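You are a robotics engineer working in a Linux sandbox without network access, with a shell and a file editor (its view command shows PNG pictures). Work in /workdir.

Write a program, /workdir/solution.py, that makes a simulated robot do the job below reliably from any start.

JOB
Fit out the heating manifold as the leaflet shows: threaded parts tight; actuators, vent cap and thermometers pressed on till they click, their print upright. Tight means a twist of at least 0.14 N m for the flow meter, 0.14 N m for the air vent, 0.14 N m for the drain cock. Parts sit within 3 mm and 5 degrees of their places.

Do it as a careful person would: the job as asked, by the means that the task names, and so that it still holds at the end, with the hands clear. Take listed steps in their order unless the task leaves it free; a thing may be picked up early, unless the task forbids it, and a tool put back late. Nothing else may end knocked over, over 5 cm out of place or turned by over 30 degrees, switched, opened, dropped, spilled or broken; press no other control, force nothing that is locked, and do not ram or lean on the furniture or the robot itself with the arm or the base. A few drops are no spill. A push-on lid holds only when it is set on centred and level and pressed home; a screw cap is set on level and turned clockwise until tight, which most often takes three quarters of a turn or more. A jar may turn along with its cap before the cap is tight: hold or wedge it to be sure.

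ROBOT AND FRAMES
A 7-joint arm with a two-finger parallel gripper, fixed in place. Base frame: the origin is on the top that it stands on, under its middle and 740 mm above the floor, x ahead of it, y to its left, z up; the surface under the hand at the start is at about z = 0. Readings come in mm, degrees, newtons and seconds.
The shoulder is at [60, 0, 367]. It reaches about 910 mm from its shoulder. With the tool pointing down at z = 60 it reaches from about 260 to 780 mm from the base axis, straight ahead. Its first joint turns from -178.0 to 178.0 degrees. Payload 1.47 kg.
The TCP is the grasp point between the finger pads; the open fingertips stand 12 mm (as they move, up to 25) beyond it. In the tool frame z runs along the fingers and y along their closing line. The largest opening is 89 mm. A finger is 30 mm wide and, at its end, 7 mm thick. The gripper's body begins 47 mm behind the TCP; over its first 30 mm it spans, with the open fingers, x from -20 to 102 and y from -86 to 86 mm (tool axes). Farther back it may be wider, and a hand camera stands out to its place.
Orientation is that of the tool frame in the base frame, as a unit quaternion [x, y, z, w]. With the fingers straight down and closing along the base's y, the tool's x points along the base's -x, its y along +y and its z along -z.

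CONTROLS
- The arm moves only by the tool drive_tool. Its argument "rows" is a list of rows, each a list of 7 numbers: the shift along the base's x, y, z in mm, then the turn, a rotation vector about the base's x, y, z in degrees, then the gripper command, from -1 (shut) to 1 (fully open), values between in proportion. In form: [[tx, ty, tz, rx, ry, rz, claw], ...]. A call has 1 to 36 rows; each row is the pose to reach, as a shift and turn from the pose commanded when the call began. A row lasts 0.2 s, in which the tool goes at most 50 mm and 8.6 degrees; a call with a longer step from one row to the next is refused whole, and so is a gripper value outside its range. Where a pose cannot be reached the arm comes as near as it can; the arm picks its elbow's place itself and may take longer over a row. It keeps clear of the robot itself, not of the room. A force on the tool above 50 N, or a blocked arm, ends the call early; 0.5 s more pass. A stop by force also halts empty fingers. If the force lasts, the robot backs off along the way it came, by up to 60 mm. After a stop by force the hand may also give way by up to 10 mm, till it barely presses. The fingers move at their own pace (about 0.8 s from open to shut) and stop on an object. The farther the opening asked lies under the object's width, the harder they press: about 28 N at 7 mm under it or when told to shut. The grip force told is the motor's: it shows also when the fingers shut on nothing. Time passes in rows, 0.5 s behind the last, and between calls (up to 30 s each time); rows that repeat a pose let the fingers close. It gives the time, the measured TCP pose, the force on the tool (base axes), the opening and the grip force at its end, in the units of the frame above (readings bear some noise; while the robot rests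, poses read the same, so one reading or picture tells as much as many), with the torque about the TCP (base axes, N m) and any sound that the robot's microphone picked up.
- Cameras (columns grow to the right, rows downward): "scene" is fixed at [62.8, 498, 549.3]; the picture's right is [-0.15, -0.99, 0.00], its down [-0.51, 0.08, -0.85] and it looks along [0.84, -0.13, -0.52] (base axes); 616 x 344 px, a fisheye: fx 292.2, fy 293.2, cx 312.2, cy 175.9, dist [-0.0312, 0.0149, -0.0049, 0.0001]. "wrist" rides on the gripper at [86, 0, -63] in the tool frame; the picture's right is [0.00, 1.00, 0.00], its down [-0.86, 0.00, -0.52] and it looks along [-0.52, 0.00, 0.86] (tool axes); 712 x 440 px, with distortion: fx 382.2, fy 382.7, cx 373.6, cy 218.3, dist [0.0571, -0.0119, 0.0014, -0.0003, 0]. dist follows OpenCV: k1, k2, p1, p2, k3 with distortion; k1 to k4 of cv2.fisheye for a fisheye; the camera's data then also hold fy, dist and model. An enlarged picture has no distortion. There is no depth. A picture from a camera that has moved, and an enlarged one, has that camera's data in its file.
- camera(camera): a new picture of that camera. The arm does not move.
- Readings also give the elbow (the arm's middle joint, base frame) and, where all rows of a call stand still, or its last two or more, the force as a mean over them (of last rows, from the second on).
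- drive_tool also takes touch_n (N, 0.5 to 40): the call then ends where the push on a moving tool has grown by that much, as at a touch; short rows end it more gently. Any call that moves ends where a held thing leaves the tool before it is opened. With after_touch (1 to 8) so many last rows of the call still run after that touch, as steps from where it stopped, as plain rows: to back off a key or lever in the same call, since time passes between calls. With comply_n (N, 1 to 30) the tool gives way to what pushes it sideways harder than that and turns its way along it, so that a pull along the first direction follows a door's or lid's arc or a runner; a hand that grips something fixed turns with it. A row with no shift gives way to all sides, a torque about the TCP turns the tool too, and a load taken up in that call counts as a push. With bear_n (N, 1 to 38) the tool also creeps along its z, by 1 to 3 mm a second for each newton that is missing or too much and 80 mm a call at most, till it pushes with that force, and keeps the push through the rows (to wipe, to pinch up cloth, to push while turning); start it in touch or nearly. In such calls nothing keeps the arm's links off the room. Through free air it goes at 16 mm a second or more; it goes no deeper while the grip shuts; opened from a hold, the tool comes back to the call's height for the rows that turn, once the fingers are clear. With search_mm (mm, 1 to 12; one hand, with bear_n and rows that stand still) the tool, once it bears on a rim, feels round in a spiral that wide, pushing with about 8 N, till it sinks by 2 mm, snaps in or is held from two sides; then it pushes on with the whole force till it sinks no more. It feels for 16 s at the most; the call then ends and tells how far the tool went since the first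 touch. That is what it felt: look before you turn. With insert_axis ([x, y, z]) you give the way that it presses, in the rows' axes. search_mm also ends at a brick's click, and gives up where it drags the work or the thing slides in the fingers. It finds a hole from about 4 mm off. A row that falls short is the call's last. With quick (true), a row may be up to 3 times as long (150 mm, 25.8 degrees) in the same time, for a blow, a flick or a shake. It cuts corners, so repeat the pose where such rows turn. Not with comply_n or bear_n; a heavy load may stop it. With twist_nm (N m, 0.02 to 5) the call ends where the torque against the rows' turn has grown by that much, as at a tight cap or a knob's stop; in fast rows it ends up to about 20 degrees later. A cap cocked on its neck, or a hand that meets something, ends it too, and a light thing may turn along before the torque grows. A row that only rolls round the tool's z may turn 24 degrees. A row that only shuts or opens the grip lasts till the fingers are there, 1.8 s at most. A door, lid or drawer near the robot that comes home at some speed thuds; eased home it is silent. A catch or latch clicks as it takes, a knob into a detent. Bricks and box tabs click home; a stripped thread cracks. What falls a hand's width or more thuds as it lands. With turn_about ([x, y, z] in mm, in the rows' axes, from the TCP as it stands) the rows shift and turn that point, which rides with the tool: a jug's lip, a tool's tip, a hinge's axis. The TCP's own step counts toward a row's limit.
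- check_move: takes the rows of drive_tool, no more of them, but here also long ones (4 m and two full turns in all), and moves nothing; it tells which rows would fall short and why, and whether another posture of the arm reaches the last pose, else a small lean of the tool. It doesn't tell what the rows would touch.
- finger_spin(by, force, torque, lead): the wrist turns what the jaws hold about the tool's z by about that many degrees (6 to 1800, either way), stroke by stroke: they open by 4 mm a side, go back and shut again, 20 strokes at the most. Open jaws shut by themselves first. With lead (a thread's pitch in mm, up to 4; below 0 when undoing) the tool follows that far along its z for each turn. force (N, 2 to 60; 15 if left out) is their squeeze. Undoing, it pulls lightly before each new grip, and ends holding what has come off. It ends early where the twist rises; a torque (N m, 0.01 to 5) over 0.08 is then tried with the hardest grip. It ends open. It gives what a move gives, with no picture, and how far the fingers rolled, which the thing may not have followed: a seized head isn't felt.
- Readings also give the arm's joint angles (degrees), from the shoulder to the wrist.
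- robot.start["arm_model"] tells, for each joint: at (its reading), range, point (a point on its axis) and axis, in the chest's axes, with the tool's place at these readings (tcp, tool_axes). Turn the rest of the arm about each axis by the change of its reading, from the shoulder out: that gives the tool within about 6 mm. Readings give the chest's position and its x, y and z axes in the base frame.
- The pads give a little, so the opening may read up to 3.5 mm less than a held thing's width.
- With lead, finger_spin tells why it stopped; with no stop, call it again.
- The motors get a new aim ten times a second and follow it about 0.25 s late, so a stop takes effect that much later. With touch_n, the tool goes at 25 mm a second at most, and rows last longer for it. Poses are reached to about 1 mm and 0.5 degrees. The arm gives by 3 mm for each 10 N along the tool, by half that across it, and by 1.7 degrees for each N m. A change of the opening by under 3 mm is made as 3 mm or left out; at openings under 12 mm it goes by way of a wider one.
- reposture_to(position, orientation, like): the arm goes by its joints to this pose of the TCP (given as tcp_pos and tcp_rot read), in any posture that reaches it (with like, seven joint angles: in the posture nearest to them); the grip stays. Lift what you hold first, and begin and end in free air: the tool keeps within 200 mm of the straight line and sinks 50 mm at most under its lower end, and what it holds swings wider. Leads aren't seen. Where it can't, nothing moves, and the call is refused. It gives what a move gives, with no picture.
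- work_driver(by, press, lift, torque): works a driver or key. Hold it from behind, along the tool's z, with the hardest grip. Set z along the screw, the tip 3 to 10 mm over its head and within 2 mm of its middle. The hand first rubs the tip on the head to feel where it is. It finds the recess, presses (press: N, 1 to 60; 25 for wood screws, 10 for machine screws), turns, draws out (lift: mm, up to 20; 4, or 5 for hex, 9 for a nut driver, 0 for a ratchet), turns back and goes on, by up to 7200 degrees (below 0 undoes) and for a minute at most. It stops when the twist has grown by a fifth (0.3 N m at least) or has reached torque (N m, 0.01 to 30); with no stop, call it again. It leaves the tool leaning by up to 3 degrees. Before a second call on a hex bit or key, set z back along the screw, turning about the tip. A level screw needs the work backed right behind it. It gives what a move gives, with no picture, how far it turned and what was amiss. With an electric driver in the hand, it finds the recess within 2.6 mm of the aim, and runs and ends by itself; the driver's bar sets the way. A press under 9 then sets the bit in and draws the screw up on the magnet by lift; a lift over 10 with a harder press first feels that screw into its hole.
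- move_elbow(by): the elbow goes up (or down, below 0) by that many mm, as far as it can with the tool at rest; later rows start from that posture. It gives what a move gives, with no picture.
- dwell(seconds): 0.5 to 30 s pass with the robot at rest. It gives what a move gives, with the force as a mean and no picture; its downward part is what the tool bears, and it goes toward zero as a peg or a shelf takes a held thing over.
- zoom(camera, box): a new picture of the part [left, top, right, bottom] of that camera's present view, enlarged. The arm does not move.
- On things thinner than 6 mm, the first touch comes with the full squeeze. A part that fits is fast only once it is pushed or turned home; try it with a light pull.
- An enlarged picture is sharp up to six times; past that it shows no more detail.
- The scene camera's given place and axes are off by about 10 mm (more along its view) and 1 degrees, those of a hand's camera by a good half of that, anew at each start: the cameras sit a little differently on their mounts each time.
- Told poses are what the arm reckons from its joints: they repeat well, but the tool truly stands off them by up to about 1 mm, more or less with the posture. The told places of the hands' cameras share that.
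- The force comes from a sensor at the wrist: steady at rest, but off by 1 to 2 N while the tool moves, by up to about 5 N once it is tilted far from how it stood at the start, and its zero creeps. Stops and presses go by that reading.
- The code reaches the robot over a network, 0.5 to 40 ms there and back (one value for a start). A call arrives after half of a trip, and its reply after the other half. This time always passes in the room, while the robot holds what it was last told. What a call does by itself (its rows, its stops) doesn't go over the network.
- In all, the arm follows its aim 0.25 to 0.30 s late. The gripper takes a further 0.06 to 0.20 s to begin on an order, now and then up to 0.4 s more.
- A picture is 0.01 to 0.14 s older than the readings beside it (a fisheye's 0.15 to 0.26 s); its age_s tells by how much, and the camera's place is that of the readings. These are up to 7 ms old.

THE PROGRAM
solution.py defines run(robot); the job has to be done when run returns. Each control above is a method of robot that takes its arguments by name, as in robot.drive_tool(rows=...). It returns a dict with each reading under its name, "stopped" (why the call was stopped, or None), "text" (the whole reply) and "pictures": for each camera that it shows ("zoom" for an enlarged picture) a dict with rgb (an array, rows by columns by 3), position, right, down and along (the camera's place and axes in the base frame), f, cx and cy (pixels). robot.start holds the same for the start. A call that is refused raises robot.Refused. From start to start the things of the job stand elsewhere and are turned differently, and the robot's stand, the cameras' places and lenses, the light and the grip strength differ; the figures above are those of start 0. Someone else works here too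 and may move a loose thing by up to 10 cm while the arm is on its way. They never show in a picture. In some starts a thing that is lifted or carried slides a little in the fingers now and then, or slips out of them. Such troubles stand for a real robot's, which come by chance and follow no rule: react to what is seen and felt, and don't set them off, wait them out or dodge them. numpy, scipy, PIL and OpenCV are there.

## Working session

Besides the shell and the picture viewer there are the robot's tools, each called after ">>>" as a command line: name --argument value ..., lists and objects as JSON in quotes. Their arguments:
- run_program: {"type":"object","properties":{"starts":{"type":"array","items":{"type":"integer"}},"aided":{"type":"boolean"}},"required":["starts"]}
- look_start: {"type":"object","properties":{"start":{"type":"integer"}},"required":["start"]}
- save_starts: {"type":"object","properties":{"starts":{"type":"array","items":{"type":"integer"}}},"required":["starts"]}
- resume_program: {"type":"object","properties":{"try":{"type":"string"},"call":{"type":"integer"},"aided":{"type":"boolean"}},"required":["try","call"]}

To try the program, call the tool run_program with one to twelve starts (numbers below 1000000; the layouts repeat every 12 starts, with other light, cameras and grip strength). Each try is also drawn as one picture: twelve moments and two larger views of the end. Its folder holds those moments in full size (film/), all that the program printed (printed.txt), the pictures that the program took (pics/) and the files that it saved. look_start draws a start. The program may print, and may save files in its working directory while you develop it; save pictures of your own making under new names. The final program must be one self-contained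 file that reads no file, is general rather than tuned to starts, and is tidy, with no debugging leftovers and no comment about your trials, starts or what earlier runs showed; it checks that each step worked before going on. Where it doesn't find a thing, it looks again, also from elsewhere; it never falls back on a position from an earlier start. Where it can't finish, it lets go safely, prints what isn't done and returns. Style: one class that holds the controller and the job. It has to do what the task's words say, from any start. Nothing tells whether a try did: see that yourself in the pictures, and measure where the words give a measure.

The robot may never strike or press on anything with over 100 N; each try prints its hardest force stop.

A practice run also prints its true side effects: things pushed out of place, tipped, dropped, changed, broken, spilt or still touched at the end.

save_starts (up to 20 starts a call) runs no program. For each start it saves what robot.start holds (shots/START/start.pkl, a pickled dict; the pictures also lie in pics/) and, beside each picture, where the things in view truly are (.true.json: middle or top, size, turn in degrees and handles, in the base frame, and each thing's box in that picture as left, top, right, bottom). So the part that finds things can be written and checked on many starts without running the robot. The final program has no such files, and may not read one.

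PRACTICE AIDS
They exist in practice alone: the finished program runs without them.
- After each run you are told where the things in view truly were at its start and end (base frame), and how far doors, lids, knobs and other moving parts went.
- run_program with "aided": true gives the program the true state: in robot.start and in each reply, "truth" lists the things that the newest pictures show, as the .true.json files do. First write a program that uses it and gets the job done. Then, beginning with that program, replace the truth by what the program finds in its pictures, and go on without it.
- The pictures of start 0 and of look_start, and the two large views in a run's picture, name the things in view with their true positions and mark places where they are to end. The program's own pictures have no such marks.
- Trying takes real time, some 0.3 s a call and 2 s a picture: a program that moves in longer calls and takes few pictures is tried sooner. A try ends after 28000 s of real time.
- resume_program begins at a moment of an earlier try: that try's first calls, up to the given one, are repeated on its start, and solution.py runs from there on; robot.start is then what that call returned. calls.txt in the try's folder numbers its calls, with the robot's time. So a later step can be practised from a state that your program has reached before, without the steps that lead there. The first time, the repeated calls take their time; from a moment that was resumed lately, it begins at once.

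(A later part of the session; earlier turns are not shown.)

```bash
cd /workdir && cat dev/c_job.py dev/z_dev.py
```

```text
# The leaflet's order: the part, its port, and how far above the port's top its foot ends.
STEPS = ([('flow meter', port, -9) for port in (1, 2, 3)] + [('lock ring', port, 8) for port in (1, 2, 3)]
         + [('drain cock', 5, -9), ('air vent', 0, -9), ('vent cap', 0, 46)]
         + [('valve insert', port, -14) for port in (6, 7, 8)] + [('actuator', port, 0) for port in (6, 7, 8)]
         + [('blue thermometer', 9, -15), ('red thermometer', 4, -15)])


class Trouble(Exception):
    """A step did not work out."""


class ManifoldFitter:
    """The arm's controller and the job."""

    def __init__(self, robot):
        self.robot = robot
        self.state = robot.start
        self.opening = FULL_OPENING
        self.held = None
        self.random = np.random.default_rng(0)
        self.room = ROBOT_STAND
        self.unexplored = [box([0, 0, 140], [2000, 2000, 150])]
        self.loose, self.fitted = [], []
        self.manifold = self.table_colour = None
        picture = self.lens = robot.start['pictures']['wrist']
        self.camera_rot = self.rot.T @ camera_axes(picture)
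        self.mount = np.r_[(picture['position'] - self.pos) @ self.rot, turn_between(np.eye(3), self.camera_rot), 0]

    # ------------------------------------------------------------ readings

    def call(self, control, **arguments):
        reply = getattr(self.robot, control)(**arguments)
        if 'tcp_pos' in reply:
            self.state = reply
        return reply

    @property
    def pos(self):
        return np.array(self.state['tcp_pos'], float)

    @property
    def rot(self):
        return Rotation.from_quat(self.state['tcp_rot']).as_matrix()

    @property
    def joints(self):
        return np.array(self.state['joint angles'], float)

    # ------------------------------------------------------------ moving

    def obstacles(self, but=None):
        parts = [part for part in self.loose + self.fitted if part is not but]
        return np.array(self.room + self.unexplored + [solid for part in parts for solid in part_solids(part)])

    def hand(self):
        spheres = hand_spheres(round(self.state['opening']))
        return spheres if self.held is None else np.vstack([spheres, held_spheres(self.held)])

    def set_fingers(self, opening):
        self.opening = opening
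        return self.drive()

    def drive(self, pos=None, rot=None, step=40, settle=0, **options):
        """Moves the tool in a straight line."""
        shift = np.zeros(3) if pos is None else pos - self.pos
        swing = np.zeros(3) if rot is None else turn_between(self.rot, rot)
        count = int(np.clip(np.ceil(max(np.linalg.norm(shift) / step, np.linalg.norm(swing) / 8)), 1, 36 - settle))
        claw = float(np.clip(2 * self.opening / FULL_OPENING - 1, -1, 1))
        rows = [[*(np.r_[shift, swing] * min(k / count, 1)).tolist(), claw] for k in range(1, count + settle + 1)]
        return self.call('drive_tool', rows=rows, **options)

    def gaps(self, q, solids, hand):
        tool = carry_spheres(hand, *link_frames(q)[3])
        return np.minimum(clearance(solids, tool, hand[:, 3]), arm_clearance(solids, q, hand[hand[:, 3] > 10]))

    def route(self, goal):
        """Postures to pass on the way to goal, with straight joint moves between them, or None."""
        start, solids, hand = self.joints, np.vstack([self.obstacles(), TABLE_TOP]), self.hand()
        ends = self.gaps(np.array([start, goal]), solids, hand)

        def free(a, b):
            q = np.linspace(a, b, 3 + int(np.abs(b - a).max() / 3))
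            eased = [gap - 2 + 0.6 * np.abs(q - end).max(1) for gap, end in zip(ends, (start, goal))]
            return (self.gaps(q, solids, hand) > np.minimum(22, np.minimum(*eased))).all()

        def lifted(q, by):
            rot, pos = link_frames(q)[3]
            higher = follow(q, pos + Z * by, rot)
            return q if higher is None else higher

        ways = [[]]
        for by in (60, 130, 220):
            a, b = lifted(start, by), lifted(goal, by)
            ways += [[lifted((start + goal) / 2, by)], [a], [b], [a, b]]
        for way in ways:
            if all(free(a, b) for a, b in zip([start] + way, way + [goal])):
                return way + [goal]
        trees = [[[start]], [[goal]]]
        for attempt in range(500):
            near, far = trees[attempt % 2], trees[1 - attempt % 2]
            aim = start + (goal - start) * self.random.random() + self.random.normal(0, 12 + attempt / 12, 7)
            branch = min(near, key=lambda way: np.linalg.norm(way[-1] - aim))
            aim = np.clip(aim, JOINT_LOW, JOINT_HIGH)
            aim = branch[-1] + (aim - branch[-1]) * min(1, 45 / np.abs(aim - branch[-1]).max())
            if not free(branch[-1], aim):
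                continue
            near.append(branch + [aim])
            other = min(far, key=lambda way: np.linalg.norm(way[-1] - aim))
            if free(aim, other[-1]):
                way = near[-1] + other[::-1]
                way = way[::-1] if attempt % 2 else way
                short, at = [], 0
                while at < len(way) - 1:
                    at = next(k for k in range(len(way) - 1, at, -1) if k == at + 1 or free(way[at], way[k]))
                    short.append(way[at])
                return short
        return None

    def swing_to(self, goal):
        """Moves by the joints in legs so short that the arm takes the straight way."""
        start = self.joints
        path = link_frames(np.linspace(start, goal, 9))[3][1]
        if (np.linalg.norm(path - np.linspace(path[0], path[-1], 9), axis=1).max() > 90
                or path[:, 2].min() < path[[0, -1], 2].min() - 25):
            return self.swing_to((start + goal) / 2) and self.swing_to(goal)
        rot, pos = link_frames(goal)[3]
        try:
            reply = self.call('reposture_to', position=pos.tolist(), like=goal.tolist(),
                              orientation=Rotation.from_matrix(rot).as_quat().tolist())
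        except self.robot.Refused:
            return False
        if reply['stopped']:
            raise Trouble('a move was stopped: ' + reply['stopped'])
        return True

    def travel(self, goal):
        """Goes to a posture without touching anything; tells whether it got there."""
        way = self.route(goal)
        return way is not None and all(self.swing_to(q) for q in way)

    def best_postures(self, pos, rot, solids, hand, margin=10):
        """Clear postures for a tool pose with their costs, the handiest first."""
        q = postures(pos, rot)
        if not len(q):
            return []
        cost = awkwardness(q) + 0.12 * np.abs(q - self.joints).sum(1)
        order = np.argsort(cost)[:60:2]
        gap = arm_clearance(solids, q[order], hand[hand[:, 3] > 10])
        cost = cost[order] + 1.5 * np.maximum(0, 30 - gap)
        return [(cost[k], q[order[k]]) for k in np.argsort(cost) if gap[k] > margin]

    def reach(self, pos, rot, ways, solids, hand):
        """Cost and postures for a tool pose and its shifts by each of ways, or None."""
        solids = np.vstack([solids, TABLE_TOP])
        for cost, q in self.best_postures(pos, rot, solids, hand, 6)[:4]:
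            others = [follow(q, pos + way, rot) for way in ways]
            if all(other is not None for other in others):
                if arm_clearance(solids, np.array([q] + others), hand[hand[:, 3] > 10]).min() > 6:
                    return cost, [q] + others
        return None

    # ------------------------------------------------------------ looking

    def snap(self, zoom_on=None, span=0):
        """A view from the wrist camera; with zoom_on, an enlarged one of span mm round that point."""
        if zoom_on is None:
            picture = self.call('camera', camera='wrist')['pictures']['wrist']
        else:
            plain = self.lens
            local = (zoom_on - self.pos - self.rot @ self.mount[:3]) @ self.rot @ turn(self.mount[3:6])
            size = np.array(plain['rgb'].shape[1::-1])
            half = np.minimum(size / size[1] * max(plain['f'] * span / 2 / local[2], 38), size / 2 - 1)
            centre = np.clip(local[:2] / local[2] * plain['f'] + (plain['cx'], plain['cy']), half, size - half - 1)
            picture = self.call('zoom', camera='wrist', box=np.r_[centre - half, centre + half].astype(int).tolist())['pictures']['zoom']
        view = aim(make_view(picture, self.pos, camera_axes(picture) @ self.camera_rot.T, self.state['opening']), self.mount)
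        return view if self.table_colour is None else develop(view, self.table_colour)

    def look_at(self, target, distance, slants=(0, 18, 35), bearings=range(0, 360, 30), pitch=None):
        """Takes the camera to where it sees a point, from that far and that much off the vertical."""
        solids, hand = self.obstacles(), self.hand()
        sight = turn(self.mount[3:6]) @ unit([0, -0.12, 1])
        upright = np.degrees(np.arctan2(-sight[0], sight[2]))
        options = []
        for rank, slant in enumerate(slants):
            for yaw in bearings:
                rot = tool_down(yaw, upright - slant)
                pos = target - rot @ (self.mount[:3] + sight * distance)
                ray = target - rot @ sight * np.arange(30, distance, 12)[:, None]
                if (clearance(self.obstacles_fixed(), ray[None], np.array([8.0]))[0] > 0
                        and sweep_gap(np.vstack([solids, TABLE_TOP]), hand, rot, pos, 0 * Z, 25) > 18):
                    options += [(cost + 25 * rank, q) for cost, q in self.best_postures(pos, rot, solids, hand, 15)[:1]]
        for _, q in sorted(options, key=lambda option: option[0])[:4]:
            if self.travel(q):
                return self.snap()
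        return None

    def open_ground(self, view):
        """Mask of the pixels in which a view shows the bench's top with nothing fixed before it."""
        top = carried(self.manifold, np.array([[x, y, 0] for x in (-375, 410) for y in (-600, 600)]))[0]
        return view.clear & cover(view, [top]) & ~cover(view, map(corners, self.obstacles_fixed()))

    def obstacles_fixed(self):
        return self.room + [solid for part in self.fitted for solid in part_solids(part)]

    def note_parts(self, view):
        """Brings the list of loose parts up to date with a view; gives the mask of the ground that it shows."""
        ground = self.open_ground(view)
        fits = view.fits * ground
        for part in list(self.loose):
            now = sighting(view, fits, part.kind, part.foot, part.axis)
            if now.shown > 0.6 and now.match < -0.2:
                self.loose = [other for other in self.loose if other is not part]
        for part in find_parts(view, fits, [kind for kind in KINDS if self.to_fit(kind)]):
            part.trust = part.shown ** 2 * (part.outline + part.match) / np.linalg.norm(view.place - part.foot) ** 0.5
            same = [other for other in self.loose if overlap(part, other)]
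            if all(part.trust > 0.8 * other.trust for other in same):
                self.loose = [other for other in self.loose if not overlap(part, other)] + [part]
        return ground

    def to_fit(self, kind):
        """How many parts of a kind are still to be fitted."""
        return sum(step[0] == kind for step in STEPS) - sum(part.kind == kind for part in self.fitted)

    def missing(self):
        return [kind for kind in KINDS if sum(part.kind == kind for part in self.loose) < self.to_fit(kind)]

    def search(self, wanted, near=None, views=()):
        """Looks over the bench, then again from closer and other sides, until wanted() holds."""
        cells = carried(self.manifold, np.mgrid[-350:390:20, -580:581:20, 12:13].reshape(3, -1).T)[0]
        cells = cells[clearance(self.room, cells[:, None], np.array([6.0])) > 0]
        for distance, slants in ((440, (0, 18, 35, -18)), (300, (22, -15, 40, 0))):
            unseen = cells

            def left_out_by(view):
                shown = cv2.erode(self.note_parts(view).astype(np.float32), np.ones((5, 5)))
                shown[:25] = shown[-25:] = shown[:, :25] = shown[:, -25:] = 0
                return unseen[(sample(shown, project(view, unseen)[None])[0] < 0.5)
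                              | (np.linalg.norm(unseen - view.place, axis=1) > 1.4 * distance)] if len(unseen) else unseen

            for view in views:
                unseen = left_out_by(view)
            views = ()
            for _ in range(16):
                if wanted() or len(unseen) < 3:
                    break
                crowd = np.exp(-(np.linalg.norm(unseen[:, None] - unseen, axis=2) / (0.3 * distance)) ** 2).sum(1)
                centre = self.manifold * [1, 1, 0] if near is None else near
                target = unseen[(crowd * np.exp(-np.linalg.norm(unseen - centre, axis=1) / 250)).argmax()]
                view = self.look_at(target, distance, slants)
                unseen = unseen[np.linalg.norm(unseen - target, axis=1) > 50]
                if view is not None:
                    unseen = left_out_by(view)
            if wanted():
                return True
        return False

    def survey(self):
        """Finds the manifold, calibrates the camera on its ports, and finds what else is on the bench."""
        self.drive(self.pos * [1, 1, 0] + Z * 400)
        views, place = [], None
        for radius, pitch in ((370, 28), (430, 10)):
            for direction in (45, 15, -15, -45, -75, 75, -110, -140):
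                pos, rot = SHOULDER * [1, 1, 0] + heading(direction) * radius + Z * 400, tool_down(direction - 90, pitch)
                if place is None and any(self.travel(q) for _, q in self.best_postures(pos, rot, self.obstacles(), self.hand())[:3]):
                    views.append(self.snap())
                    self.table_colour = np.median(np.vstack([brownish(view.rgb) for view in views]), 0)
                    place = find_manifold(develop(views[-1], self.table_colour))
        if place is None:
            raise Trouble('the manifold was not found')
        self.room = self.room + bench_solids(place)
        centre = place * [1, 1, 0] + Z * 70
        for side in (90, -90, 0, 180):
            views.append(self.look_at(centre, 400, (25, 15, 35), place[2] + side + np.array([0, 25, -25])))
        views = [view for view in views if view is not None]
        self.table_colour = np.median(np.vstack([brownish(view.rgb) for view in views]), 0)
        views = [develop(view, self.table_colour) for view in views]
        self.mount, self.manifold, _ = calibrate(views, self.mount, place)
        leaflet = find_leaflet(views, self.manifold)
        if leaflet is None:
            raise Trouble('the leaflet was not found')
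        self.room = ROBOT_STAND + bench_solids(self.manifold) + manifold_solids(self.manifold) + leaflet_solids(leaflet)
        self.unexplored = [box([0, 0, 30], [2000, 2000, 35])]
        for side in range(0, 360, 60):
            views.append(self.look_at(self.port(2) if side % 120 else self.port(1), 220, (24, 12), place[2] + side + np.array([0, 20, -20])))
        views = [view for view in views if view is not None]
        self.mount, self.manifold, agreeing = calibrate(views, self.mount, self.manifold)
        if agreeing < 20:
            raise Trouble('the camera could not be calibrated on the manifold')
        self.room = ROBOT_STAND + bench_solids(self.manifold) + manifold_solids(self.manifold) + leaflet_solids(leaflet)
        self.room += [holder_solid(holder) for holder in find_holders(views, self.manifold)]
        self.search(lambda: not self.missing(), views=views)
        self.unexplored = []

    def port(self, number):
        return carried(self.manifold, PORTS[number][0][None])[0, 0]

    # ------------------------------------------------------------ taking and placing

    def pick_options(self, part, leans):
        """Grasps with room for the hand on its way in and for the part on its way out, the best first."""
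        solids, options = beside(self.obstacles(but=part), part.foot), []
        for grasp in grasps(part, leans):
            grasp.back, width = -grasp.rot[:, 2] * HOVER, grasp.hold.width
            closed = hand_spheres(width)
            if (carry_spheres(closed[40:], grasp.rot, grasp.pos)[:, 2] - closed[40:, 3]).min() < 2:
                continue
            gaps = {extra: sweep_gap(solids, hand_spheres(width + extra), grasp.rot, grasp.pos, grasp.back) for extra in (14, 7)}
            extra = 14 if gaps[14] > 4 else 7
            loaded = np.vstack([closed, held_spheres(grasp.hold)])
            out_gap, grasp.out = max(((sweep_gap(solids, loaded, grasp.rot, grasp.pos + 2 * Z, way, 6), way)
                                      for way in (Z * HOVER, grasp.back)), key=lambda item: item[0])
            if gaps[extra] > 1 and out_gap > -1.5:
                grasp.opening = width + extra
                grasp.cost += 5 * max(0, 8 - gaps[14]) + 3 * (6 - out_gap)
                options.append(grasp)
        return sorted(options, key=lambda grasp: grasp.cost)

    def place_options(self, hold, poses, rise, but=None):
        """Ways to bring a held part down to one of poses (frame, foot) and let go of it, the best first."""
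        solids, width, options = self.obstacles(but), hold.width, []
        for frame, foot in poses:
            rot, pos = frame @ hold.rot, foot + frame @ hold.pos
            others = beside(solids, foot)
            opened = hand_spheres(width + 10)
            gap = sweep_gap(others, opened, rot, pos, -rot[:, 2] * 50) if rot[2, 2] < -0.1 else 0
            if gap > 2.5 and (carry_spheres(opened[40:], rot, pos)[:, 2] - opened[40:, 3]).min() > 2:
                gap = min(gap, sweep_gap(others, hand_spheres(width), rot, pos, Z * rise))
                if gap > 2.5:
                    options.append(Record(frame=frame, foot=foot, rot=rot, pos=pos, ways=[Z * rise, -rot[:, 2] * 50],
                                          cost=5 * max(0, 10 - gap)))
        return sorted(options, key=lambda option: option.cost)

    def best_reachable(self, options, hand, ways, but=None, most=10):
        """The option that is cheapest with the arm's posture counted in, or None."""
        solids, found = self.obstacles(but), []
        for option in options:
            if len(found) >= most:
                break
            reached = self.reach(option.pos, option.rot, ways(option), solids, hand)
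            if reached is not None:
                option.total, option.postures = option.cost + reached[0], reached[1]
                found.append(option)
        return min(found, key=lambda option: option.total, default=None)

    def plan_pick(self, part, leans, poses=None, rise=0):
        """The best grasp of a part; with poses, the best one that also lets it be put at one of them."""
        hand, options, plans = hand_spheres(50), self.pick_options(part, leans), []
        for key in {(grasp.lean, grasp.flip) for grasp in options}:
            grasp = self.best_reachable([grasp for grasp in options if (grasp.lean, grasp.flip) == key], hand,
                                        lambda option: [option.back, option.out], part)
            if grasp is not None and poses is not None:
                place = self.plan_place(grasp.hold, poses, rise, part)
                grasp.total += np.inf if place is None else place.total
            if grasp is not None and grasp.total < np.inf:
                plans.append(grasp)
        return min(plans, key=lambda grasp: grasp.total, default=None)

    def plan_place(self, hold, poses, rise, but=None):
        return self.best_reachable(self.place_options(hold, poses, rise, but), hand_spheres(hold.width + 10),
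                                   lambda option: option.ways, but, 24)

    def locate(self, part):
        """Looks at a loose part from where the hand is; gives its present sighting or None."""
        view = self.snap()
        known = list(self.loose)
        self.note_parts(view)
        fresh = [other for other in self.loose if other.kind == part.kind and not any(other is old for old in known)
                 and np.linalg.norm(middle(other) - middle(part)) < 30]
        return min(fresh, key=lambda other: np.linalg.norm(middle(other) - middle(part)), default=None)


import pickle, os, time, traceback
np.set_printoptions(precision=1, suppress=True, linewidth=200)


class Dev(ManifoldFitter):
    def __init__(self, robot, resume=None):
        self.calls, self.shots, self.logf, self.truth = 0, 0, open('log.txt', 'w'), {}
        if resume:
            self.__dict__.update(pickle.load(open(f'/workdir/runs/{resume[0]}/ck{resume[1]}.pkl', 'rb')))
            self.robot, self.state = robot, robot.start
        else:
            super().__init__(robot)

    def log(self, *a):
        print(*a, file=self.logf, flush=True)

    def call(self, control, **a):
        brief = {k: v for k, v in a.items() if k not in ('rows', 'like', 'orientation', 'position', 'camera', 'box')}
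        if 'rows' in a:
            brief['n'], brief['last'] = len(a['rows']), np.round(a['rows'][-1], 1).tolist()
        try:
            r = super().call(control, **a)
        except self.robot.Refused as e:
            self.calls += 1
            self.log(self.calls, control, brief, 'REFUSED', e)
            raise
        self.calls += 1
        extra = [l for l in r['text'].split('\n') if not l.startswith(('clock', 'tcp_', 'wrist_force', 'torque:', 'opening', 'finger_force', 'joint angles', 'elbow', 'chest', 'truth', 'joints allow'))]
        if 'tcp_pos' in r and control not in ('camera', 'zoom'):
            self.log(self.calls, f"t={r['clock']:.0f}", control[:5], brief, 'p', self.pos, 'F', r['wrist_force'], 'T', r['torque'], 'w', r['opening'], 'g', r['finger_force'], '|', r['stopped'] or '', ' '.join(extra)[:400])
        for t in r.get('truth') or []:
            self.truth[t['name'], round(t['centre'][0] / 8), round(t['centre'][1] / 8)] = t
        return r

    def snap(self, *a, **k):
        v = super().snap(*a, **k)
        self.shots += 1
        self.log(self.calls, 'shot', self.shots)
        cv2.imwrite(f's{self.shots:03}.png', v.rgb[:, :, ::-1])
        pickle.dump({k: x for k, x in v.__dict__.items() if k not in ('fits', 'edges', 'clear', 'rgb', 'valid')} | {'T': self.table_colour}, open(f's{self.shots:03}.pkl', 'wb'))
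        return v

    def check(self, note=''):
        pickle.dump({k: v for k, v in self.__dict__.items() if k not in ('robot', 'logf')}, open(f'ck{self.calls}.pkl', 'wb'))
        self.log('CHECK', self.calls, note)

    def take(self, part, leans, poses, rise):
        g = self.plan_pick(part, leans, poses, rise)
        self.log('plan', g.lean, g.flip, g.total, g.postures[0], g.hold.pos)
        self.set_fingers(g.opening)
        assert self.travel(g.postures[1])
        new = self.locate(part)
        self.log('seen', middle(part), '->', middle(new), part.axis * 100, new.axis * 100, new.match, new.outline)
        g = min((o for o in self.pick_options(new, [g.lean]) if o.flip == g.flip), key=lambda o: np.linalg.norm(turn_between(o.rot, g.rot)))
        self.drive(g.pos + g.back * 0.6, g.rot)
        self.drive(g.pos, g.rot, step=8, touch_n=6)
        self.set_fingers(0)
        self.loose = [p for p in self.loose if p is not new]
        self.held = g.hold
        self.drive(self.pos + g.out, step=20)
        return g

    def upright(self, foot):
        return [(turn(Z * yaw), foot) for yaw in range(0, 360, 15)]

    def pushfit(self, kind, port, dz, leans=(0,), rise=25, near=None, forces=(8, 16, 24, 32)):
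        part = min((p for p in self.loose if p.kind == kind), key=lambda p: np.linalg.norm(p.foot - (self.port(port) if near is None else near)))
        foot = self.port(port) + dz * Z
        poses = self.upright(foot)
        self.log('=====', kind)
        g = self.take(part, leans, poses, rise)
        o = self.plan_place(g.hold, poses, rise)
        assert self.travel(o.postures[1])
        self.drive(o.pos + Z * rise, o.rot); self.snap(foot + Z * 30, 90)
        self.log('final', o.pos)
        self.drive(o.pos - 3 * Z, o.rot, step=3, touch_n=3); self.check('touch')
        for f in forces:
            self.drive(settle=8, bear_n=f, insert_axis=[0, 0, -1])
        self.snap(foot + Z * 20, 90)
        self.set_fingers(g.hold.width + 10); self.held = None
        self.drive(self.pos + o.ways[1], step=15); self.snap(foot + Z * 20, 90)
        self.fitted.append(Record(kind=kind, foot=foot, axis=Z)); self.check('done')
```

```bash
cd /workdir && sed -n 1,290p dev/b_vis.py
```

```text
# ---------------------------------------------------------------- the parts

TABLE, BRASS, WHITE, DARK, STEEL, RED, BLUE, GREEN, WOOD = range(9)


def thermometer_outline(colour):
    return [(0, 0, STEEL), (0, 3, STEEL), (15, 3, colour), (15, 19.5, colour), (27.5, 19.5, colour),
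            (29, 18, colour), (29, 16.5, WHITE), (29, 0, WHITE)]


# outline: (height, radius, material from there on), from the foot outwards and up; nut: heights of the hexagon;
# marks: (material, height, radius) of the patch to look for; rests: the tilts in which it can come to rest.
KINDS = {
    'flow meter': Record(
        outline=[(0, 0, BRASS), (0, 6.5, BRASS), (1, 7.5, BRASS), (9, 7.5, BRASS), (9, 12, BRASS), (17, 12, BRASS),
                 (17, 10.5, DARK), (28, 10.5, DARK), (29, 9.5, DARK), (29, 7.5, WHITE), (60, 7.5, WHITE),
                 (61, 6.5, WHITE), (61, 0, WHITE)],
        nut=(9, 17), mark=(WHITE, 45, 9), rests=(96, 0)),
    'drain cock': Record(
        outline=[(0, 0, BRASS), (0, 6.5, BRASS), (1, 7.5, BRASS), (9, 7.5, STEEL), (9, 12.5, STEEL), (18, 12.5, STEEL),
                 (43, 12.5, GREEN), (43, 14.3, GREEN), (54, 14.3, GREEN), (55, 13, GREEN), (55, 0, GREEN)],
        nut=(9, 18), mark=(GREEN, 49, 9), rests=(87, 180, 0)),
    'air vent': Record(
        outline=[(0, 0, BRASS), (0, 6.5, BRASS), (1, 7.5, BRASS), (9, 7.5, BRASS), (9, 11, BRASS), (16, 11, BRASS),
                 (21, 16.5, BRASS), (50, 16.5, BRASS), (50, 17.3, BRASS), (55, 17.3, BRASS), (55, 4, BRASS),
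                 (63, 4, BRASS), (63, 0, BRASS)],
        nut=(9, 16), mark=(BRASS, 34, 17), rests=(88, 0)),
    'actuator': Record(
        outline=[(8, 0, DARK), (8, 15.5, DARK), (0, 15.5, DARK), (0, 19.5, DARK), (8, 19.5, WHITE), (8, 20, WHITE),
                 (48, 20, WHITE), (51, 17, WHITE), (51, 11, BLUE), (53, 10.5, BLUE), (53, 0, BLUE)],
        nut=None, mark=(WHITE, 30, 20), rests=(90, 0, 180)),
    'valve insert': Record(
        outline=[(0, 0, BRASS), (0, 6.8, BRASS), (14, 6.8, BRASS), (14, 11, BRASS), (22.8, 11, BRASS), (24, 9.8, BRASS),
                 (24, 1.5, STEEL), (29, 1.5, STEEL), (29, 0, STEEL)],
        nut=None, mark=(BRASS, 20, 11), rests=(0, 74, 90)),
    'lock ring': Record(
        outline=[(0, 10.9, RED), (0, 14.1, RED), (14, 14.1, RED), (14, 10.9, RED), (0, 10.9, RED)],
        nut=None, mark=(RED, 8, 16), rests=(0, 90)),
    'vent cap': Record(
        outline=[(8, 0, DARK), (8, 4.3, DARK), (0, 4.3, DARK), (0, 7.5, DARK), (12.5, 7.5, DARK), (14, 6, DARK),
                 (14, 0, DARK)],
        nut=None, mark=(DARK, 9, 7), rests=(0, 90, 180)),
    'red thermometer': Record(outline=thermometer_outline(RED), nut=None, mark=(RED, 24, 30), rests=(0, 42, 90, 180)),
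    'blue thermometer': Record(outline=thermometer_outline(BLUE), nut=None, mark=(BLUE, 24, 30), rests=(0, 42, 90, 180)),
}


def length(kind):
    return max(point[0] for point in KINDS[kind].outline)


def resting(kind, tilt, spots):
    """Feet and axes of a part that rests on the table, for rows of (x, y of its middle, bearing of its axis)."""
    lean, way = np.radians(tilt), np.radians(spots[:, 2])
    axes = np.c_[np.sin(lean) * np.cos(way), np.sin(lean) * np.sin(way), np.full(len(way), np.cos(lean))]
    feet = spots - axes * length(kind) / 2
    feet[:, 2] = max(r * np.sin(lean) - h * np.cos(lean) for h, r, _ in KINDS[kind].outline)
    return feet, axes


def circle(radius, height, degrees):
    """Points of a level circle and its directions there."""
    c, s = np.cos(np.radians(degrees)), np.sin(np.radians(degrees))
    return np.c_[radius * c, radius * s, height + 0 * c], np.c_[-s, c, 0 * c]


@lru_cache(maxsize=None)
def appearance(kind, slope):
    """Coloured spots and edges that a part shows to a camera that is slope degrees off its axis, towards its x."""
    outline, nut, cell = np.array(KINDS[kind].outline, float), KINDS[kind].nut, 0.8
    skin, paint, edges = [], [], []
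    for (h0, r0, material), (h1, r1, _) in zip(outline, outline[1:]):
        for share in np.linspace(0, 1, 2 + int(np.hypot(h1 - h0, r1 - r0) / 0.5)):
            radius = r0 + share * (r1 - r0)
            skin.append(circle(radius, h0 + share * (h1 - h0), np.linspace(0, 360, 2 + int(radius * 13)))[0])
            paint += [material] * len(skin[-1])
        if r0 > 2 and not (nut and nut[0] <= h0 <= nut[1] and r0 > 10.7):
            edges.append(circle(r0, h0, np.arange(0, 360, 170 / r0)))
            if r0 == r1 and abs(h1 - h0) > 4 and 10 < slope < 170:
                heights = np.arange(min(h0, h1) + 1, max(h0, h1), 1.5)
                edges += [(np.c_[0 * heights, side * r0 + 0 * heights, heights], np.tile(Z, (len(heights), 1)))
                          for side in (1, -1)]
    skin, paint, seen = np.vstack(skin), np.array(paint, int), turn(Y * slope)
    middle = Z * length(kind) / 2

    def cells(points):
        return tuple(np.rint((points - middle) @ seen[:, :2] / cell + 56).astype(int).T)

    order = np.argsort(skin @ seen[:, 2])
    front = np.full((113, 113), -1)
    front[cells(skin[order])] = order
    covered = (front >= 0).astype(np.uint8)
    depth = cv2.erode(np.where(covered, skin[front] @ seen[:, 2], -99), np.ones((3, 3)))
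    points, ways = (np.vstack(part) for part in zip(*edges))
    shown = (points @ seen[:, 2] > depth[cells(points)] - 1) & (np.abs(ways @ seen[:, 2]) < 0.9)
    stride = 2 if covered.sum() < 1000 else 3 if covered.sum() < 2000 else 4
    spots = front[::stride, ::stride][front[::stride, ::stride] >= 0]
    gap = cv2.distanceTransform(1 - covered, cv2.DIST_L2, 3)[::stride, ::stride] * cell
    halo = middle + (np.argwhere((gap > 2) & (gap < 5)) * stride - 56) * cell @ seen[:, :2].T
    return Record(spots=np.vstack([skin[spots], halo]), paint=np.r_[paint[spots], [TABLE] * len(halo)],
                  area=(stride * cell) ** 2, edges=points[shown], ways=ways[shown])


# ---------------------------------------------------------------- pictures

def project(view, points):
    local = (points - view.place) @ view.axes
    return local[..., :2] / np.maximum(local[..., 2:], 1) * view.focal + view.centre


def unproject(view, pixels, height):
    """Where the pixels' rays meet a level plane."""
    rays = np.c_[(np.atleast_2d(pixels) - view.centre) / view.focal, np.ones(len(np.atleast_2d(pixels)))] @ view.axes.T
    return view.place + rays * ((height - view.place[2]) / np.minimum(rays[:, 2:], -0.05))


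def sample(image, pixels):
    """Values of an image at pixels[row, column]; zero outside."""
    return cv2.remap(image, pixels.astype(np.float32), None, cv2.INTER_LINEAR)


def soft(x, width):
    return 0.5 + 0.5 * np.tanh(x / width)


def materials(rgb, table_colour):
    """For each material, how well every pixel fits it (-1 to 1), with colours taken relative to the table's."""
    logs = np.log(cv2.GaussianBlur(rgb.astype(np.float32), (0, 0), 0.6) / np.float32(table_colour) + 0.08)
    tones = np.dstack([logs[..., 1], logs[..., 0] - logs[..., 1], logs[..., 1] - logs[..., 2]])
    bare = ((np.hypot(tones[..., 1], tones[..., 2]) < 0.17) & (np.abs(tones[..., 0]) < 0.55)).astype(np.float32)[..., None]
    nearby = cv2.blur(tones * bare, (61, 61)) / (cv2.blur(bare, (61, 61))[..., None] + 0.05)
    light, warm, yellow = np.moveaxis(tones, 2, 0)
    shade, local_warm, local_yellow = np.moveaxis(tones - nearby, 2, 0)
    red = soft(warm - 0.22 - 0.6 * np.maximum(yellow, 0), 0.1)
    green = soft(-warm - 0.45, 0.1) * soft(yellow + 0.2, 0.1)
    blue = soft(-yellow - 0.48, 0.07)
    grey = soft(-local_warm - local_yellow - 0.19, 0.07) * soft(-yellow - 0.06, 0.06) * (1 - green) * (1 - blue)
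    glare = soft(light - 0.65, 0.12) * (0.55 + 0.45 * soft(yellow + 0.2, 0.08)) * soft(warm + 0.4, 0.05)
    brass = np.maximum(soft(yellow - 0.2, 0.08) * (1 - red) * (1 - green), glare)
    table = soft(0.15 - np.hypot(local_warm, local_yellow), 0.05) * soft(0.5 - shade, 0.12)
    white = grey * soft(light - 0.1, 0.2)
    dark = np.maximum(grey * soft(0.3 - shade, 0.2), 0.7 * soft(-0.7 - shade, 0.2) * (1 - red) * (1 - brass))
    wood = soft(light - 0.3, 0.12) * soft(yellow + 0.08, 0.08)
    return 2 * np.stack([table, brass, white, dark, np.maximum(grey, 0.48 * table), red, blue, green, wood]) - 1


def brownish(rgb):
    """The pixels that may be the table's top."""
    pixels = rgb[::4, ::4].reshape(-1, 3) + 1.0
    ratios = pixels[:, :2] / pixels[:, 1:]
    return pixels[((ratios > 1.16) & (ratios < 1.7)).all(1) & (pixels[:, 1] > 45)]


def edge_field(rgb, blur=1.0):
    """Every pixel's edge, with its direction's angle doubled and its strength between 0 and 1."""
    logs = cv2.GaussianBlur(np.log(rgb.astype(np.float32) + 25), (0, 0), blur)
    dx, dy = cv2.Sobel(logs, -1, 1, 0), cv2.Sobel(logs, -1, 0, 1)
    field = np.dstack([(dy * dy - dx * dx).sum(2), -2 * (dx * dy).sum(2)])
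    return field / (np.linalg.norm(field, axis=2, keepdims=True) + 0.5)


def colour_fit(view, fits, points, paint):
    """How well the pixel of each point in points[guess, point] fits its paint."""
    column, row = np.moveaxis(np.rint(project(view, points)).astype(int), -1, 0)
    return fits[paint, np.clip(row, 0, fits.shape[1] - 1), np.clip(column, 0, fits.shape[2] - 1)]


def edge_fit(view, points, ways):
    """How well the picture's edges follow the directions ways at points[guess, point]."""
    pixels = project(view, points)
    dx, dy = np.moveaxis(unit(project(view, points + ways) - pixels), -1, 0)
    field = sample(view.edges, pixels)
    return field[..., 0] * (dx * dx - dy * dy) + field[..., 1] * 2 * dx * dy


def facing(view, kind, feet, axes):
    """A part's appearance in a view, and for each guess at its pose the frame that it rides in."""
    sight = view.place - feet - axes * length(kind) / 2
    across = unit(np.cross(axes, sight) + 1e-6)
    frames = np.stack([np.cross(across, axes), across, axes], 1)
    return appearance(kind, 6 * round(angle(axes[0], sight[0]) / 6)), frames


def part_colour_score(view, fits, kind, feet, axes):
    """For each guess, the area in square mm that agrees with the part less the area that does not."""
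    looks, frames = facing(view, kind, feet, axes)
    agree = colour_fit(view, fits, looks.spots @ frames + feet[:, None], looks.paint)
    return np.where(looks.paint == TABLE, 0.25 * (agree - np.abs(agree)), agree).sum(1) * looks.area


def part_edge_score(view, kind, feet, axes):
    looks, frames = facing(view, kind, feet, axes)
    return edge_fit(view, looks.edges @ frames + feet[:, None], looks.ways @ frames).mean(1)


def climb(score, start, spread, rounds=5, tries=60):
    """Random search for the best score near start; score takes a stack of guesses."""
    random = np.random.default_rng(0)
    best, spread = np.array(start, float), np.array(spread, float)
    for _ in range(rounds):
        guesses = best + spread * np.vstack([0 * best, random.normal(size=(tries, len(best)))])
        scores = score(guesses)
        best, spread = guesses[scores.argmax()], spread * 0.55
    return best, scores.max()


def corners(solid):
    """Points whose hull is the solid."""
    if solid[15]:
        rim = circle(1, 0, np.arange(0, 360, 20))[0]
    else:
        rim = np.array([[1, 1, 0], [1, -1, 0], [-1, -1, 0], [-1, 1, 0]])
    return solid[:3] + np.vstack([rim + Z, rim - Z]) * solid[12:15] @ solid[3:12].reshape(3, 3).T


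def cover(view, hulls):
    """Mask of the pixels that the hulls of the point sets cover."""
    mask = np.zeros(view.rgb.shape[:2], np.uint8)
    for points in hulls:
        depth = (points - view.place) @ view.axes[:, 2] - 10
        ahead = depth > 0
        if not ahead.any():
            continue
        share = (depth[ahead, None] / (depth[ahead, None] - depth[~ahead]))[..., None]
        cut = points[ahead, None] + share * (points[~ahead] - points[ahead, None])
        pixels = project(view, np.vstack([points[ahead], cut.reshape(-1, 3)]))
        cv2.fillConvexPoly(mask, cv2.convexHull(np.rint(pixels).astype(np.int32)), 1)
    return mask > 0


def hand_hulls(opening):
    """Point sets in the tool frame whose hulls take in the fingers and their links."""
    hulls = []
    for side in (1, -1):
        for stations in (((-1, 12.5, -1, 8), (12, 16, -1, 8), (21, 16, -1, 10)),
                         ((21, 16, -1, 18), (46, 16, -1, 20)),
                         ((44, 18, -1, 30), (70, 20, -30, 48), (100, 20, -30, 48))):
            hulls.append(np.array([(x, side * (opening / 2 + y), fingertip(opening) - back)
                                   for back, half, inner, outer in stations for x in (half, -half) for y in (inner, outer)]))
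    return hulls


def camera_axes(picture):
    return Rotation.from_matrix(np.c_[picture['right'], picture['down'], picture['along']]).as_matrix()


def make_view(picture, tool_pos, tool_rot, opening):
    """A picture without its distortion, with the pose of the hand that took it."""
    rgb = picture['rgb']
    focal, centre = np.array([picture['f'], picture.get('fy', picture['f'])]), np.array([picture['cx'], picture['cy']])
    valid = np.ones(rgb.shape[:2], np.uint8)
    if 'dist' in picture:
        lens = np.array([[focal[0], 0, centre[0]], [0, focal[1], centre[1]], [0, 0, 1]])
        maps = cv2.initUndistortRectifyMap(lens, np.array(picture['dist']), None, lens, rgb.shape[1::-1], cv2.CV_32FC1)
        rgb = cv2.remap(rgb, *maps, cv2.INTER_CUBIC, borderMode=cv2.BORDER_REPLICATE)
        valid = cv2.remap(valid, *maps, cv2.INTER_NEAREST)
    valid[[0, -1]] = valid[:, [0, -1]] = 0
    return Record(rgb=rgb, told_focal=focal, centre=centre, valid=valid > 0, tool_pos=tool_pos, tool_rot=tool_rot,
                  opening=opening)


def aim(view, mount):
    """Sets a view's camera from the mount: place, rotation vector and per cent of focal length."""
    view.place = view.tool_pos + view.tool_rot @ mount[:3]
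    view.axes = view.tool_rot @ turn(mount[3:6])
    view.focal = view.told_focal * (1 + mount[6] / 100)
    return view


def develop(view, table_colour):
    """Works out a view's materials and edges, blank where the hand is in the way."""
    clear = view.valid & ~cover(view, [hull @ view.tool_rot.T + view.tool_pos for hull in hand_hulls(view.opening)])
    view.clear = clear
    view.fits = (materials(view.rgb, table_colour) * clear).astype(np.float16)
    view.edges = edge_field(view.rgb) * clear[..., None]
    return view


def peaks(image, blur, least):
    """Pixels (column, row) where the blurred image has a local maximum, the highest first."""
    smooth = cv2.GaussianBlur(image.astype(np.float32), (0, 0), blur)
    rows, columns = np.nonzero((smooth > least) & (smooth >= cv2.dilate(smooth, np.ones((int(2 * blur) | 3,) * 2))))
    kept = []
    for pixel in np.c_[columns, rows][np.argsort(-smooth[rows, columns])[:400]]:
        if all(np.hypot(*(pixel - other)) > 2 * blur for other in kept):
            kept.append(pixel)
    return np.array(kept, float).reshape(-1, 2)
```

```bash
cd /workdir && sed -n 290,520p dev/b_vis.py; cat dev/e2.py dev/off.py dev/vt.py dev/data.py; ls runs
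```

```text
# ---------------------------------------------------------------- the manifold and its surroundings

THREADED, VALVE, WELL = (69, (8.5, 9.2, 12.5, 13)), (73, (7, 8.2, 13.8, 15)), (75, (3.3, 4.4, 7.5))
PORTS = [(np.array([x, y, form[0]], float), form[1])
         for x, middle in ((48, THREADED), (-48, VALVE))
         for y, form in ((-120, THREADED), (-60, middle), (0, middle), (60, middle), (120, WELL))]


def carried(places, points, shifted=True):
    """Points of a thing on the table in the base frame, for rows of its (x, y, yaw)."""
    places = np.atleast_2d(places)
    return points @ np.swapaxes(about_z(np.radians(places[:, 2])), 1, 2) + shifted * places[:, None] * [1, 1, 0]


def patch(xs, ys, z, material):
    return [(x, y, z, material) for x in xs for y in ys]


def manifold_spots():
    spots = patch((45, 48, 51), range(152, 188, 3), 67, RED) + patch((-45, -48, -51), range(152, 188, 3), 67, BLUE)
    spots += patch((-58, -48, -38, 38, 48, 58), [y + d for y in (-90, -30, 30, 90) for d in (-6, 6)], 57, STEEL)
    for place, radii in PORTS:
        spots += [(*point, BRASS) for point in place + circle(radii[-1] - 2, 0, np.arange(0, 360, 40))[0]]
    return np.array(spots)


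def paint_score(views, spots, places):
    """Mean agreement of coloured spots (x, y, z, material) with the views that see them, for rows of (x, y, yaw)."""
    agree = np.stack([colour_fit(view, view.fits, carried(places, spots[:, :3]), spots[:, 3].astype(int))
                      for view in views]).astype(float)
    return (agree.sum(0) / np.maximum(np.abs(agree).sum(0), 0.8)).mean(1)


def line_score(views, lines, places):
    """Mean agreement of straight edges, given by their ends, with the views, for rows of (x, y, yaw)."""
    points = np.vstack([np.linspace(a, b, 30) for a, b in lines])
    ways = np.repeat([unit(np.subtract(b, a)) for a, b in lines], 30, 0)
    return sum(edge_fit(view, carried(places, points), carried(places, ways, False)).mean(1) for view in views)


def find_manifold(view):
    """Rough (x, y, yaw) of the manifold from its red and blue handles, or None."""
    spots, found = manifold_spots(), [(None, 0.45)]
    reds, blues = (unproject(view, peaks(view.fits[colour] > 0, 5, 0.25), 67) for colour in (RED, BLUE))
    for red in reds:
        for blue in blues:
            if abs(np.linalg.norm(red - blue) - 96) < 14:
                yaw = bearing(red - blue)
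                guess = np.r_[((red + blue) / 2 - 169 * heading(yaw + 90))[:2], yaw]
                found.append(climb(lambda places: paint_score([view], spots, places), guess, (10, 10, 3), 6, 150))
    return max(found, key=lambda item: item[1])[0]


def find_leaflet(views, manifold):
    """(x, y, yaw) of the leaflet, which stands like a tent behind the manifold, or None."""
    face = [(-96.5 * (1 - share), y, 265 * share, WHITE) for share in (0.02, 0.1, 0.25, 0.5) for y in range(-204, 205, 24)]
    spots = np.array(face + patch((-103, -115), range(-200, 201, 20), 0, TABLE)
                     + patch((-95, -85, -75), (-235, -218, 218, 235), 0, TABLE))
    lines = [((-96.5, -210, 0), (-96.5, 210, 0))] + [((-96.5, y, 0), (0, y, 265)) for y in (-210, 210)]
    guess = manifold + 300 * heading(manifold[2])
    place, score = climb(lambda places: paint_score(views, spots, places), guess, (50, 60, 10), 7, 300)
    return climb(lambda places: line_score(views, lines, places), place, (4, 6, 1), 5, 200)[0] if score > 0.4 else None


def find_holders(views, manifold):
    """(x, y, yaw) of the wooden boards on the table."""
    spots = np.array(patch((-48, -24, 0, 24, 48), range(-82, 83, 18), 14, WOOD)
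                     + patch((-66, 66), range(-80, 81, 16), 0, TABLE) + patch(range(-48, 49, 16), (-101, 101), 0, TABLE))
    rim = [(-55, -90, 14), (55, -90, 14), (55, 90, 14), (-55, 90, 14)]
    lines = list(zip(rim, rim[1:] + rim[:1]))
    cells = carried(manifold, np.mgrid[-370:370:10, -590:590:10, 14:15].reshape(3, -1).T)
    wood = np.max([colour_fit(view, view.fits, cells, WOOD) - np.maximum(colour_fit(view, view.fits, cells, WHITE), 0)
                   for view in views], 0).reshape(74, 118)
    found = []
    for column, row in peaks(wood > 0, 4, 0.5)[:5].astype(int):
        guesses = np.array([[*cells[0, row * 118 + column, :2], yaw] for yaw in range(0, 180, 15)])
        place, score = climb(lambda places: paint_score(views, spots, places),
                             guesses[paint_score(views, spots, guesses).argmax()], (14, 14, 7), 6, 100)
        if score > 0.45:
            found.append(climb(lambda places: line_score(views, lines, places), place, (3, 3, 1.5), 5, 120)[0])
    return found


def placed(place, solids):
    """Solids given in the frame (x, y, yaw) of a thing on the table, in the base frame."""
    rot = turn(Z * place[2])
    return [np.r_[rot @ s[:3] + place * [1, 1, 0], (rot @ s[3:12].reshape(3, 3)).ravel(), s[12:]] for s in solids]


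def manifold_solids(place):
    solids = [box([0, y, 2], [96, 14, 2.5]) for y in (-90, 90)]
    for x in (48, -48):
        solids += [box([x, 22, 29], [18.5, 175, 29]), box([x, 169, 64], [6, 22, 7])]
        solids += [cylinder(np.array([x, y, 38.0]), -X, 0, 34, 12.5) for y in (-60, 0, 60)]
    solids += [cylinder(port, Z, -20, 0, radii[-1]) for port, radii in PORTS]
    solids += [cylinder(port, Z, -20, -9, 19) for port, radii in PORTS if radii == VALVE[1]]
    return placed(place, solids)


def bench_solids(place):
    """The walls behind and beside the bench that the manifold is screwed to, and what stands at its far end."""
    return placed(place, [box([620, 0, 500], [200, 1200, 500]), box([0, 830, 500], [1200, 200, 500]),
                          box([0, -900, 70], [900, 290, 70]), box([365, -520, 55], [60, 95, 55])])


def leaflet_solids(place):
    faces = [box([side * 48, 0, 132], [4, 212, 143], turn(Y * -20 * side)) for side in (1, -1)]
    return placed(place, faces + [box([0, 0, 70], [40, 210, 70])])


def holder_solid(place):
    return placed(place, [box([0, 0, 8], [56, 91, 8])])[0]


def part_solids(part):
    """Cylinders round a part, the corners of its hexagon included."""
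    outline, nut = KINDS[part.kind].outline, KINDS[part.kind].nut
    steps = [(h0, h1, max(r0, r1)) for (h0, r0, _), (h1, r1, _) in zip(outline, outline[1:]) if h1 > h0]
    bands = []
    for low, high, radius in steps:
        radius *= 1.15 if (low, high) == nut else 1
        if bands and abs(bands[-1][2] - radius) < 1.1:
            bands[-1] = (bands[-1][0], high, max(radius, bands[-1][2]))
        else:
            bands.append((low, high, radius))
    return [cylinder(part.foot, part.axis, *band) for band in bands]


def middle(part):
    return part.foot + part.axis * length(part.kind) / 2


def overlap(a, b):
    """Whether two sightings are too close to be different parts."""
    ends = [part.foot + part.axis * np.linspace(5, length(part.kind) - 5, 5)[:, None] for part in (a, b)]
    widths = [max(point[1] for point in KINDS[part.kind].outline) for part in (a, b)]
    return np.linalg.norm((ends[0][:, None] - ends[1])[..., :2], axis=-1).min() < max(max(widths), 0.6 * sum(widths))


def sighting(view, fits, kind, foot, axis):
    """A part at a pose, with how much of it the view shows and how well."""
    looks, frames = facing(view, kind, foot[None], axis[None])
    agree = colour_fit(view, fits, looks.spots @ frames + foot, looks.paint)[0].astype(float)
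    body, shown = looks.paint != TABLE, agree != 0
    groups = [agree[(looks.paint == paint) & shown] for paint in set(looks.paint[body])]
    match = [group.mean() for group in groups if len(group) > 0.08 * body.sum()] or [-1]
    halo = agree[~body & shown]
    return Record(kind=kind, foot=foot, axis=axis, shown=shown[body].mean(), match=np.mean(match),
                  apart=halo.mean() if len(halo) else 0, score=part_colour_score(view, fits, kind, foot[None], axis[None])[0])


def find_parts(view, fits, kinds):
    """The parts that a view shows resting on the table."""
    found = []
    scale = view.focal[0] * max(-view.axes[2, 2], 0.5) / view.place[2]
    for kind in kinds:
        material, height, radius = KINDS[kind].mark
        steps = (-14, -7, 0, 7, 14) if radius > 20 else (-5, 0, 5)
        nudges = np.array([(x, y, 0) for x in steps for y in steps])
        for pixel in peaks(fits[material] > 0, 0.5 * radius * scale, 2.4 / radius if radius > 20 else 0.18)[:12]:
            for tilt in KINDS[kind].rests:
                def score(spots):
                    return part_colour_score(view, fits, kind, *resting(kind, tilt, spots))

                guesses = []
                for way in range(0, 360, 30) if tilt % 180 else [0]:
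                    feet, axes = resting(kind, tilt, np.array([[0.0, 0, way]]))
                    mark = feet[0] + axes[0] * height
                    spots = np.r_[(unproject(view, pixel, mark[2])[0] - mark)[:2], way] + nudges
                    scores = score(spots)
                    guesses.append((scores.max(), spots[scores.argmax()]))
                best, spot = max(guesses, key=lambda guess: guess[0])
                if best > -60:
                    spot = climb(score, spot, (3, 3, 10 * bool(tilt % 180)), 4, 40)[0]
                    feet, axes = resting(kind, tilt, spot[None])
                    part = sighting(view, fits, kind, feet[0], axes[0])
                    if part.match > 0.1 and part.shown > 0.45 and part.score > 30:
                        spot, part.outline = climb(lambda spots: part_edge_score(view, kind, *resting(kind, tilt, spots)),
                                                   spot, (0.8, 0.8, 3 * bool(tilt % 180)), 4, 50)
                        (part.foot,), (part.axis,) = resting(kind, tilt, spot[None])
                        part.tilt = tilt
                        part.worth = part.score * (part.outline + 0.1) ** 2 * (1 if tilt == KINDS[kind].rests[0] else 0.7)
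                        found.append(part)
    kept = []
    for part in sorted(found, key=lambda part: -part.worth):
        if part.outline > 0.12 and not any(overlap(part, other) for other in kept):
            kept.append(part)
    return [part for part in kept if part.match > 0.25 and part.apart > 0.2 and part.shown > 0.6
            and part.outline > (0.15 if part.kind == 'air vent' else 0.33)]


def find_rim(view, middle, radii, reach):
    """Best middle of level concentric edges within reach of a guess, and how well they show."""
    points, ways = (np.vstack(part) for part in zip(*(circle(r, 0, np.arange(0, 360, 12)) for r in radii)))
    for span in (reach, reach / 8):
        steps = np.linspace(-span, span, 17)
        middles = middle + np.array([(x, y, 0) for x in steps for y in steps])
        scores = edge_fit(view, middles[:, None] + points, ways).mean(1)
        middle = middles[scores.argmax()]
    return middle, scores.max()


def calibrate(views, mount, place):
    """Refines the camera's mount and the manifold's place together, from the ports' rims in all views."""
    guess = first = np.r_[mount, place]
    ports = np.array([port for port, _ in PORTS])
    for reach in (14, 5, 2):
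        sightings = []
        for view in views:
            aim(view, guess[:7])
            seen = []
            for k, port in enumerate(carried(guess[7:], ports)[0]):
                if sample(view.clear.astype(np.float32), project(view, port + circle(16, 0, np.arange(0, 360, 45))[0])[None]).min() > 0.9:
                    middle, score = find_rim(view, port, PORTS[k][1], reach)
                    if score > 0.2:
                        seen.append((k, project(view, middle)))
            if seen:
                sightings.append((view, [k for k, _ in seen], np.array([pixel for _, pixel in seen])))

        def misses(x):
            world = carried(x[7:], ports)[0]
            errors = [(project(aim(view, x[:7]), world[seen]) - pixels).ravel() for view, seen, pixels in sightings]
            return np.concatenate(errors + [(x - first)[:7] / [30, 30, 30, 6, 6, 6, 1]])

        result = least_squares(misses, guess, loss='cauchy', f_scale=0.7)
        guess = result.x
    for view in views:
        aim(view, guess[:7])
    return guess[:7], guess[7:], int((np.abs(result.fun[:-7]) < 0.7).sum()) // 2
def run(robot):
    j=Dev(robot,('018_start11',66))
    j.loose.pop(); j.fitted.append(Record(kind='flow meter',foot=j.port(1)-9*Z,axis=Z))
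    j.set_fingers(0)
    for k in range(12):
        r=j.call('drive_tool',rows=[[0,0,0,0,0,-2,-1]]*3)
        j.log('   yaw',bearing(j.rot[:,0]))
        if abs(r['torque'][2])>.33: break
    j.set_fingers(32); j.drive(j.pos+Z*70)
    j.pushfit('lock ring',1,8,rise=52)
    j.pushfit('valve insert',7,-14,near=np.array([178,-273,0]))
    j.pushfit('actuator',7,0,(35,45,55,65),rise=25,near=np.array([278,-263,0]))
    j.pushfit('red thermometer',4,-15)
import sys,os; sys.path.insert(0,'/workdir/dev'); from tile import tile
for f in ('a_geo','b_vis','b_grip','c_job','z_dev'): exec(compile(open(f'/workdir/dev/{f}.py').read(),f,'exec'))
import glob
def rundir(p): return sorted(glob.glob('/workdir/runs/'+p+'*'))[-1]
def offline(run,call):
    j=Dev.__new__(Dev); j.state={'joint angles':[34.7,3.6,7.3,113,-.5,63.4,-137.8],'opening':88.9}
    j.__dict__.update(pickle.load(open(f'{rundir(run)}/ck{call}.pkl','rb'))); j.logf=sys.stdout
    return j
def shot(run,i):
    d=pickle.load(open(f'{rundir(run)}/s{i:03}.pkl','rb')); v=Record(**d); v.rgb=cv2.imread(f'{rundir(run)}/s{i:03}.png')[:,:,::-1].copy()
    v.valid=np.ones(v.rgb.shape[:2],bool); v.valid[[0,-1]]=v.valid[:,[0,-1]]=False
    return develop(v,d['T'])
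exec(open('/workdir/dev/data.py').read())
exec(open('/workdir/dev/a_geo.py').read()); exec(open('/workdir/dev/b_vis.py').read())
def views_of(L,mount=None):
    P=L[0]; M=Rotation.from_matrix(np.c_[P['right'],P['down'],P['along']]).as_matrix()
    nominal=np.r_[P['R'].T@(P['position']-P['p']),Rotation.from_matrix(P['R'].T@M).as_rotvec(degrees=True),0]
    V=[]
    for P in L:
        R=Rotation.from_matrix(np.c_[P['right'],P['down'],P['along']]).as_matrix()@turn(nominal[3:6]).T
        V.append(aim(make_view(P,P['p'],R,P['opening']),nominal if mount is None else mount))
    return V,nominal
def tcol(V): return np.median(np.concatenate([v.rgb[:260:4,::4].reshape(-1,3) for v in V]),0)
def plane(v,o,ex,ey,hx,hy,res=.5,step=10):
    gx=np.arange(-hx,hx+1e-6,res); gy=np.arange(hy,-hy-1e-6,-res)
    pts=np.array(o,float)+gx[None,:,None]*np.array(ex)+gy[:,None,None]*np.array(ey)
    im=sample(v.rgb,project(v,pts)).copy()
    if step:
        ox,oy=np.dot(o,ex),np.dot(o,ey)
        for x in np.arange(-(hx//step)*step,hx+1,step):
            k=int(round((x+hx)/res)); im[::6,k]=(0,255,255)
            if x%(2*step)==0: cv2.putText(im,str(int(x)),(k+2,len(im)-4),0,.35,(255,255,255))
        for y in np.arange(-(hy//step)*step,hy+1,step):
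            k=int(round((hy-y)/res)); im[k,::6]=(0,255,255)
            if y%(2*step)==0: cv2.putText(im,str(int(y)),(2,k-2),0,.35,(255,255,255))
    return im
NAME={'valve actuator':'actuator'}
def scene(s):
    L=load(s); m,pl,T,lf,H=pickle.load(open('/workdir/dev/cal.pkl','rb'))[s]; V,_=views_of(L,m)
    for v in V: develop(v,T)
    TR=[dict(t,name=NAME.get(t['name'],t['name'])) for t in truths(L)]; TR=[t for t in TR if t['name'] in KINDS]
    return L,V,pl,lf,H,TR
def rel(pl,p): return turn(-Z*pl[2])@(np.array(p,float)-pl*[1,1,0])
import pickle,glob,sys,numpy as np,cv2,time
sys.path.insert(0,'/workdir/dev')
from tile import tile
np.set_printoptions(precision=2,suppress=True,linewidth=200)
def load(s):
    return pickle.load(open('/workdir/runs/012_start20/log.pkl' if s==8 else f'/workdir/runs/013_start{s}/log.pkl','rb'))
def truths(L):
    T={}
    for P in L:
        for t in P['truth'] or []:
            T[(t['name'],round(t['centre'][0]/8),round(t['centre'][1]/8))]=t
    return list(T.values())
002_start1
003_start11
004_start11
005_start11
006_start11
007_start11
008_start0
008_start1
008_start10
008_start11
008_start2
008_start3
008_start4
008_start5
008_start6
008_start7
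008_start8
008_start9
009_start11
010_start11
012_start20
013_start0
013_start1
013_start10
013_start11
013_start2
013_start3
013_start4
013_start5
013_start6
013_start7
013_start9
014_start11
015_start11
016_start11
017_start11
018_start11
019_start11
```

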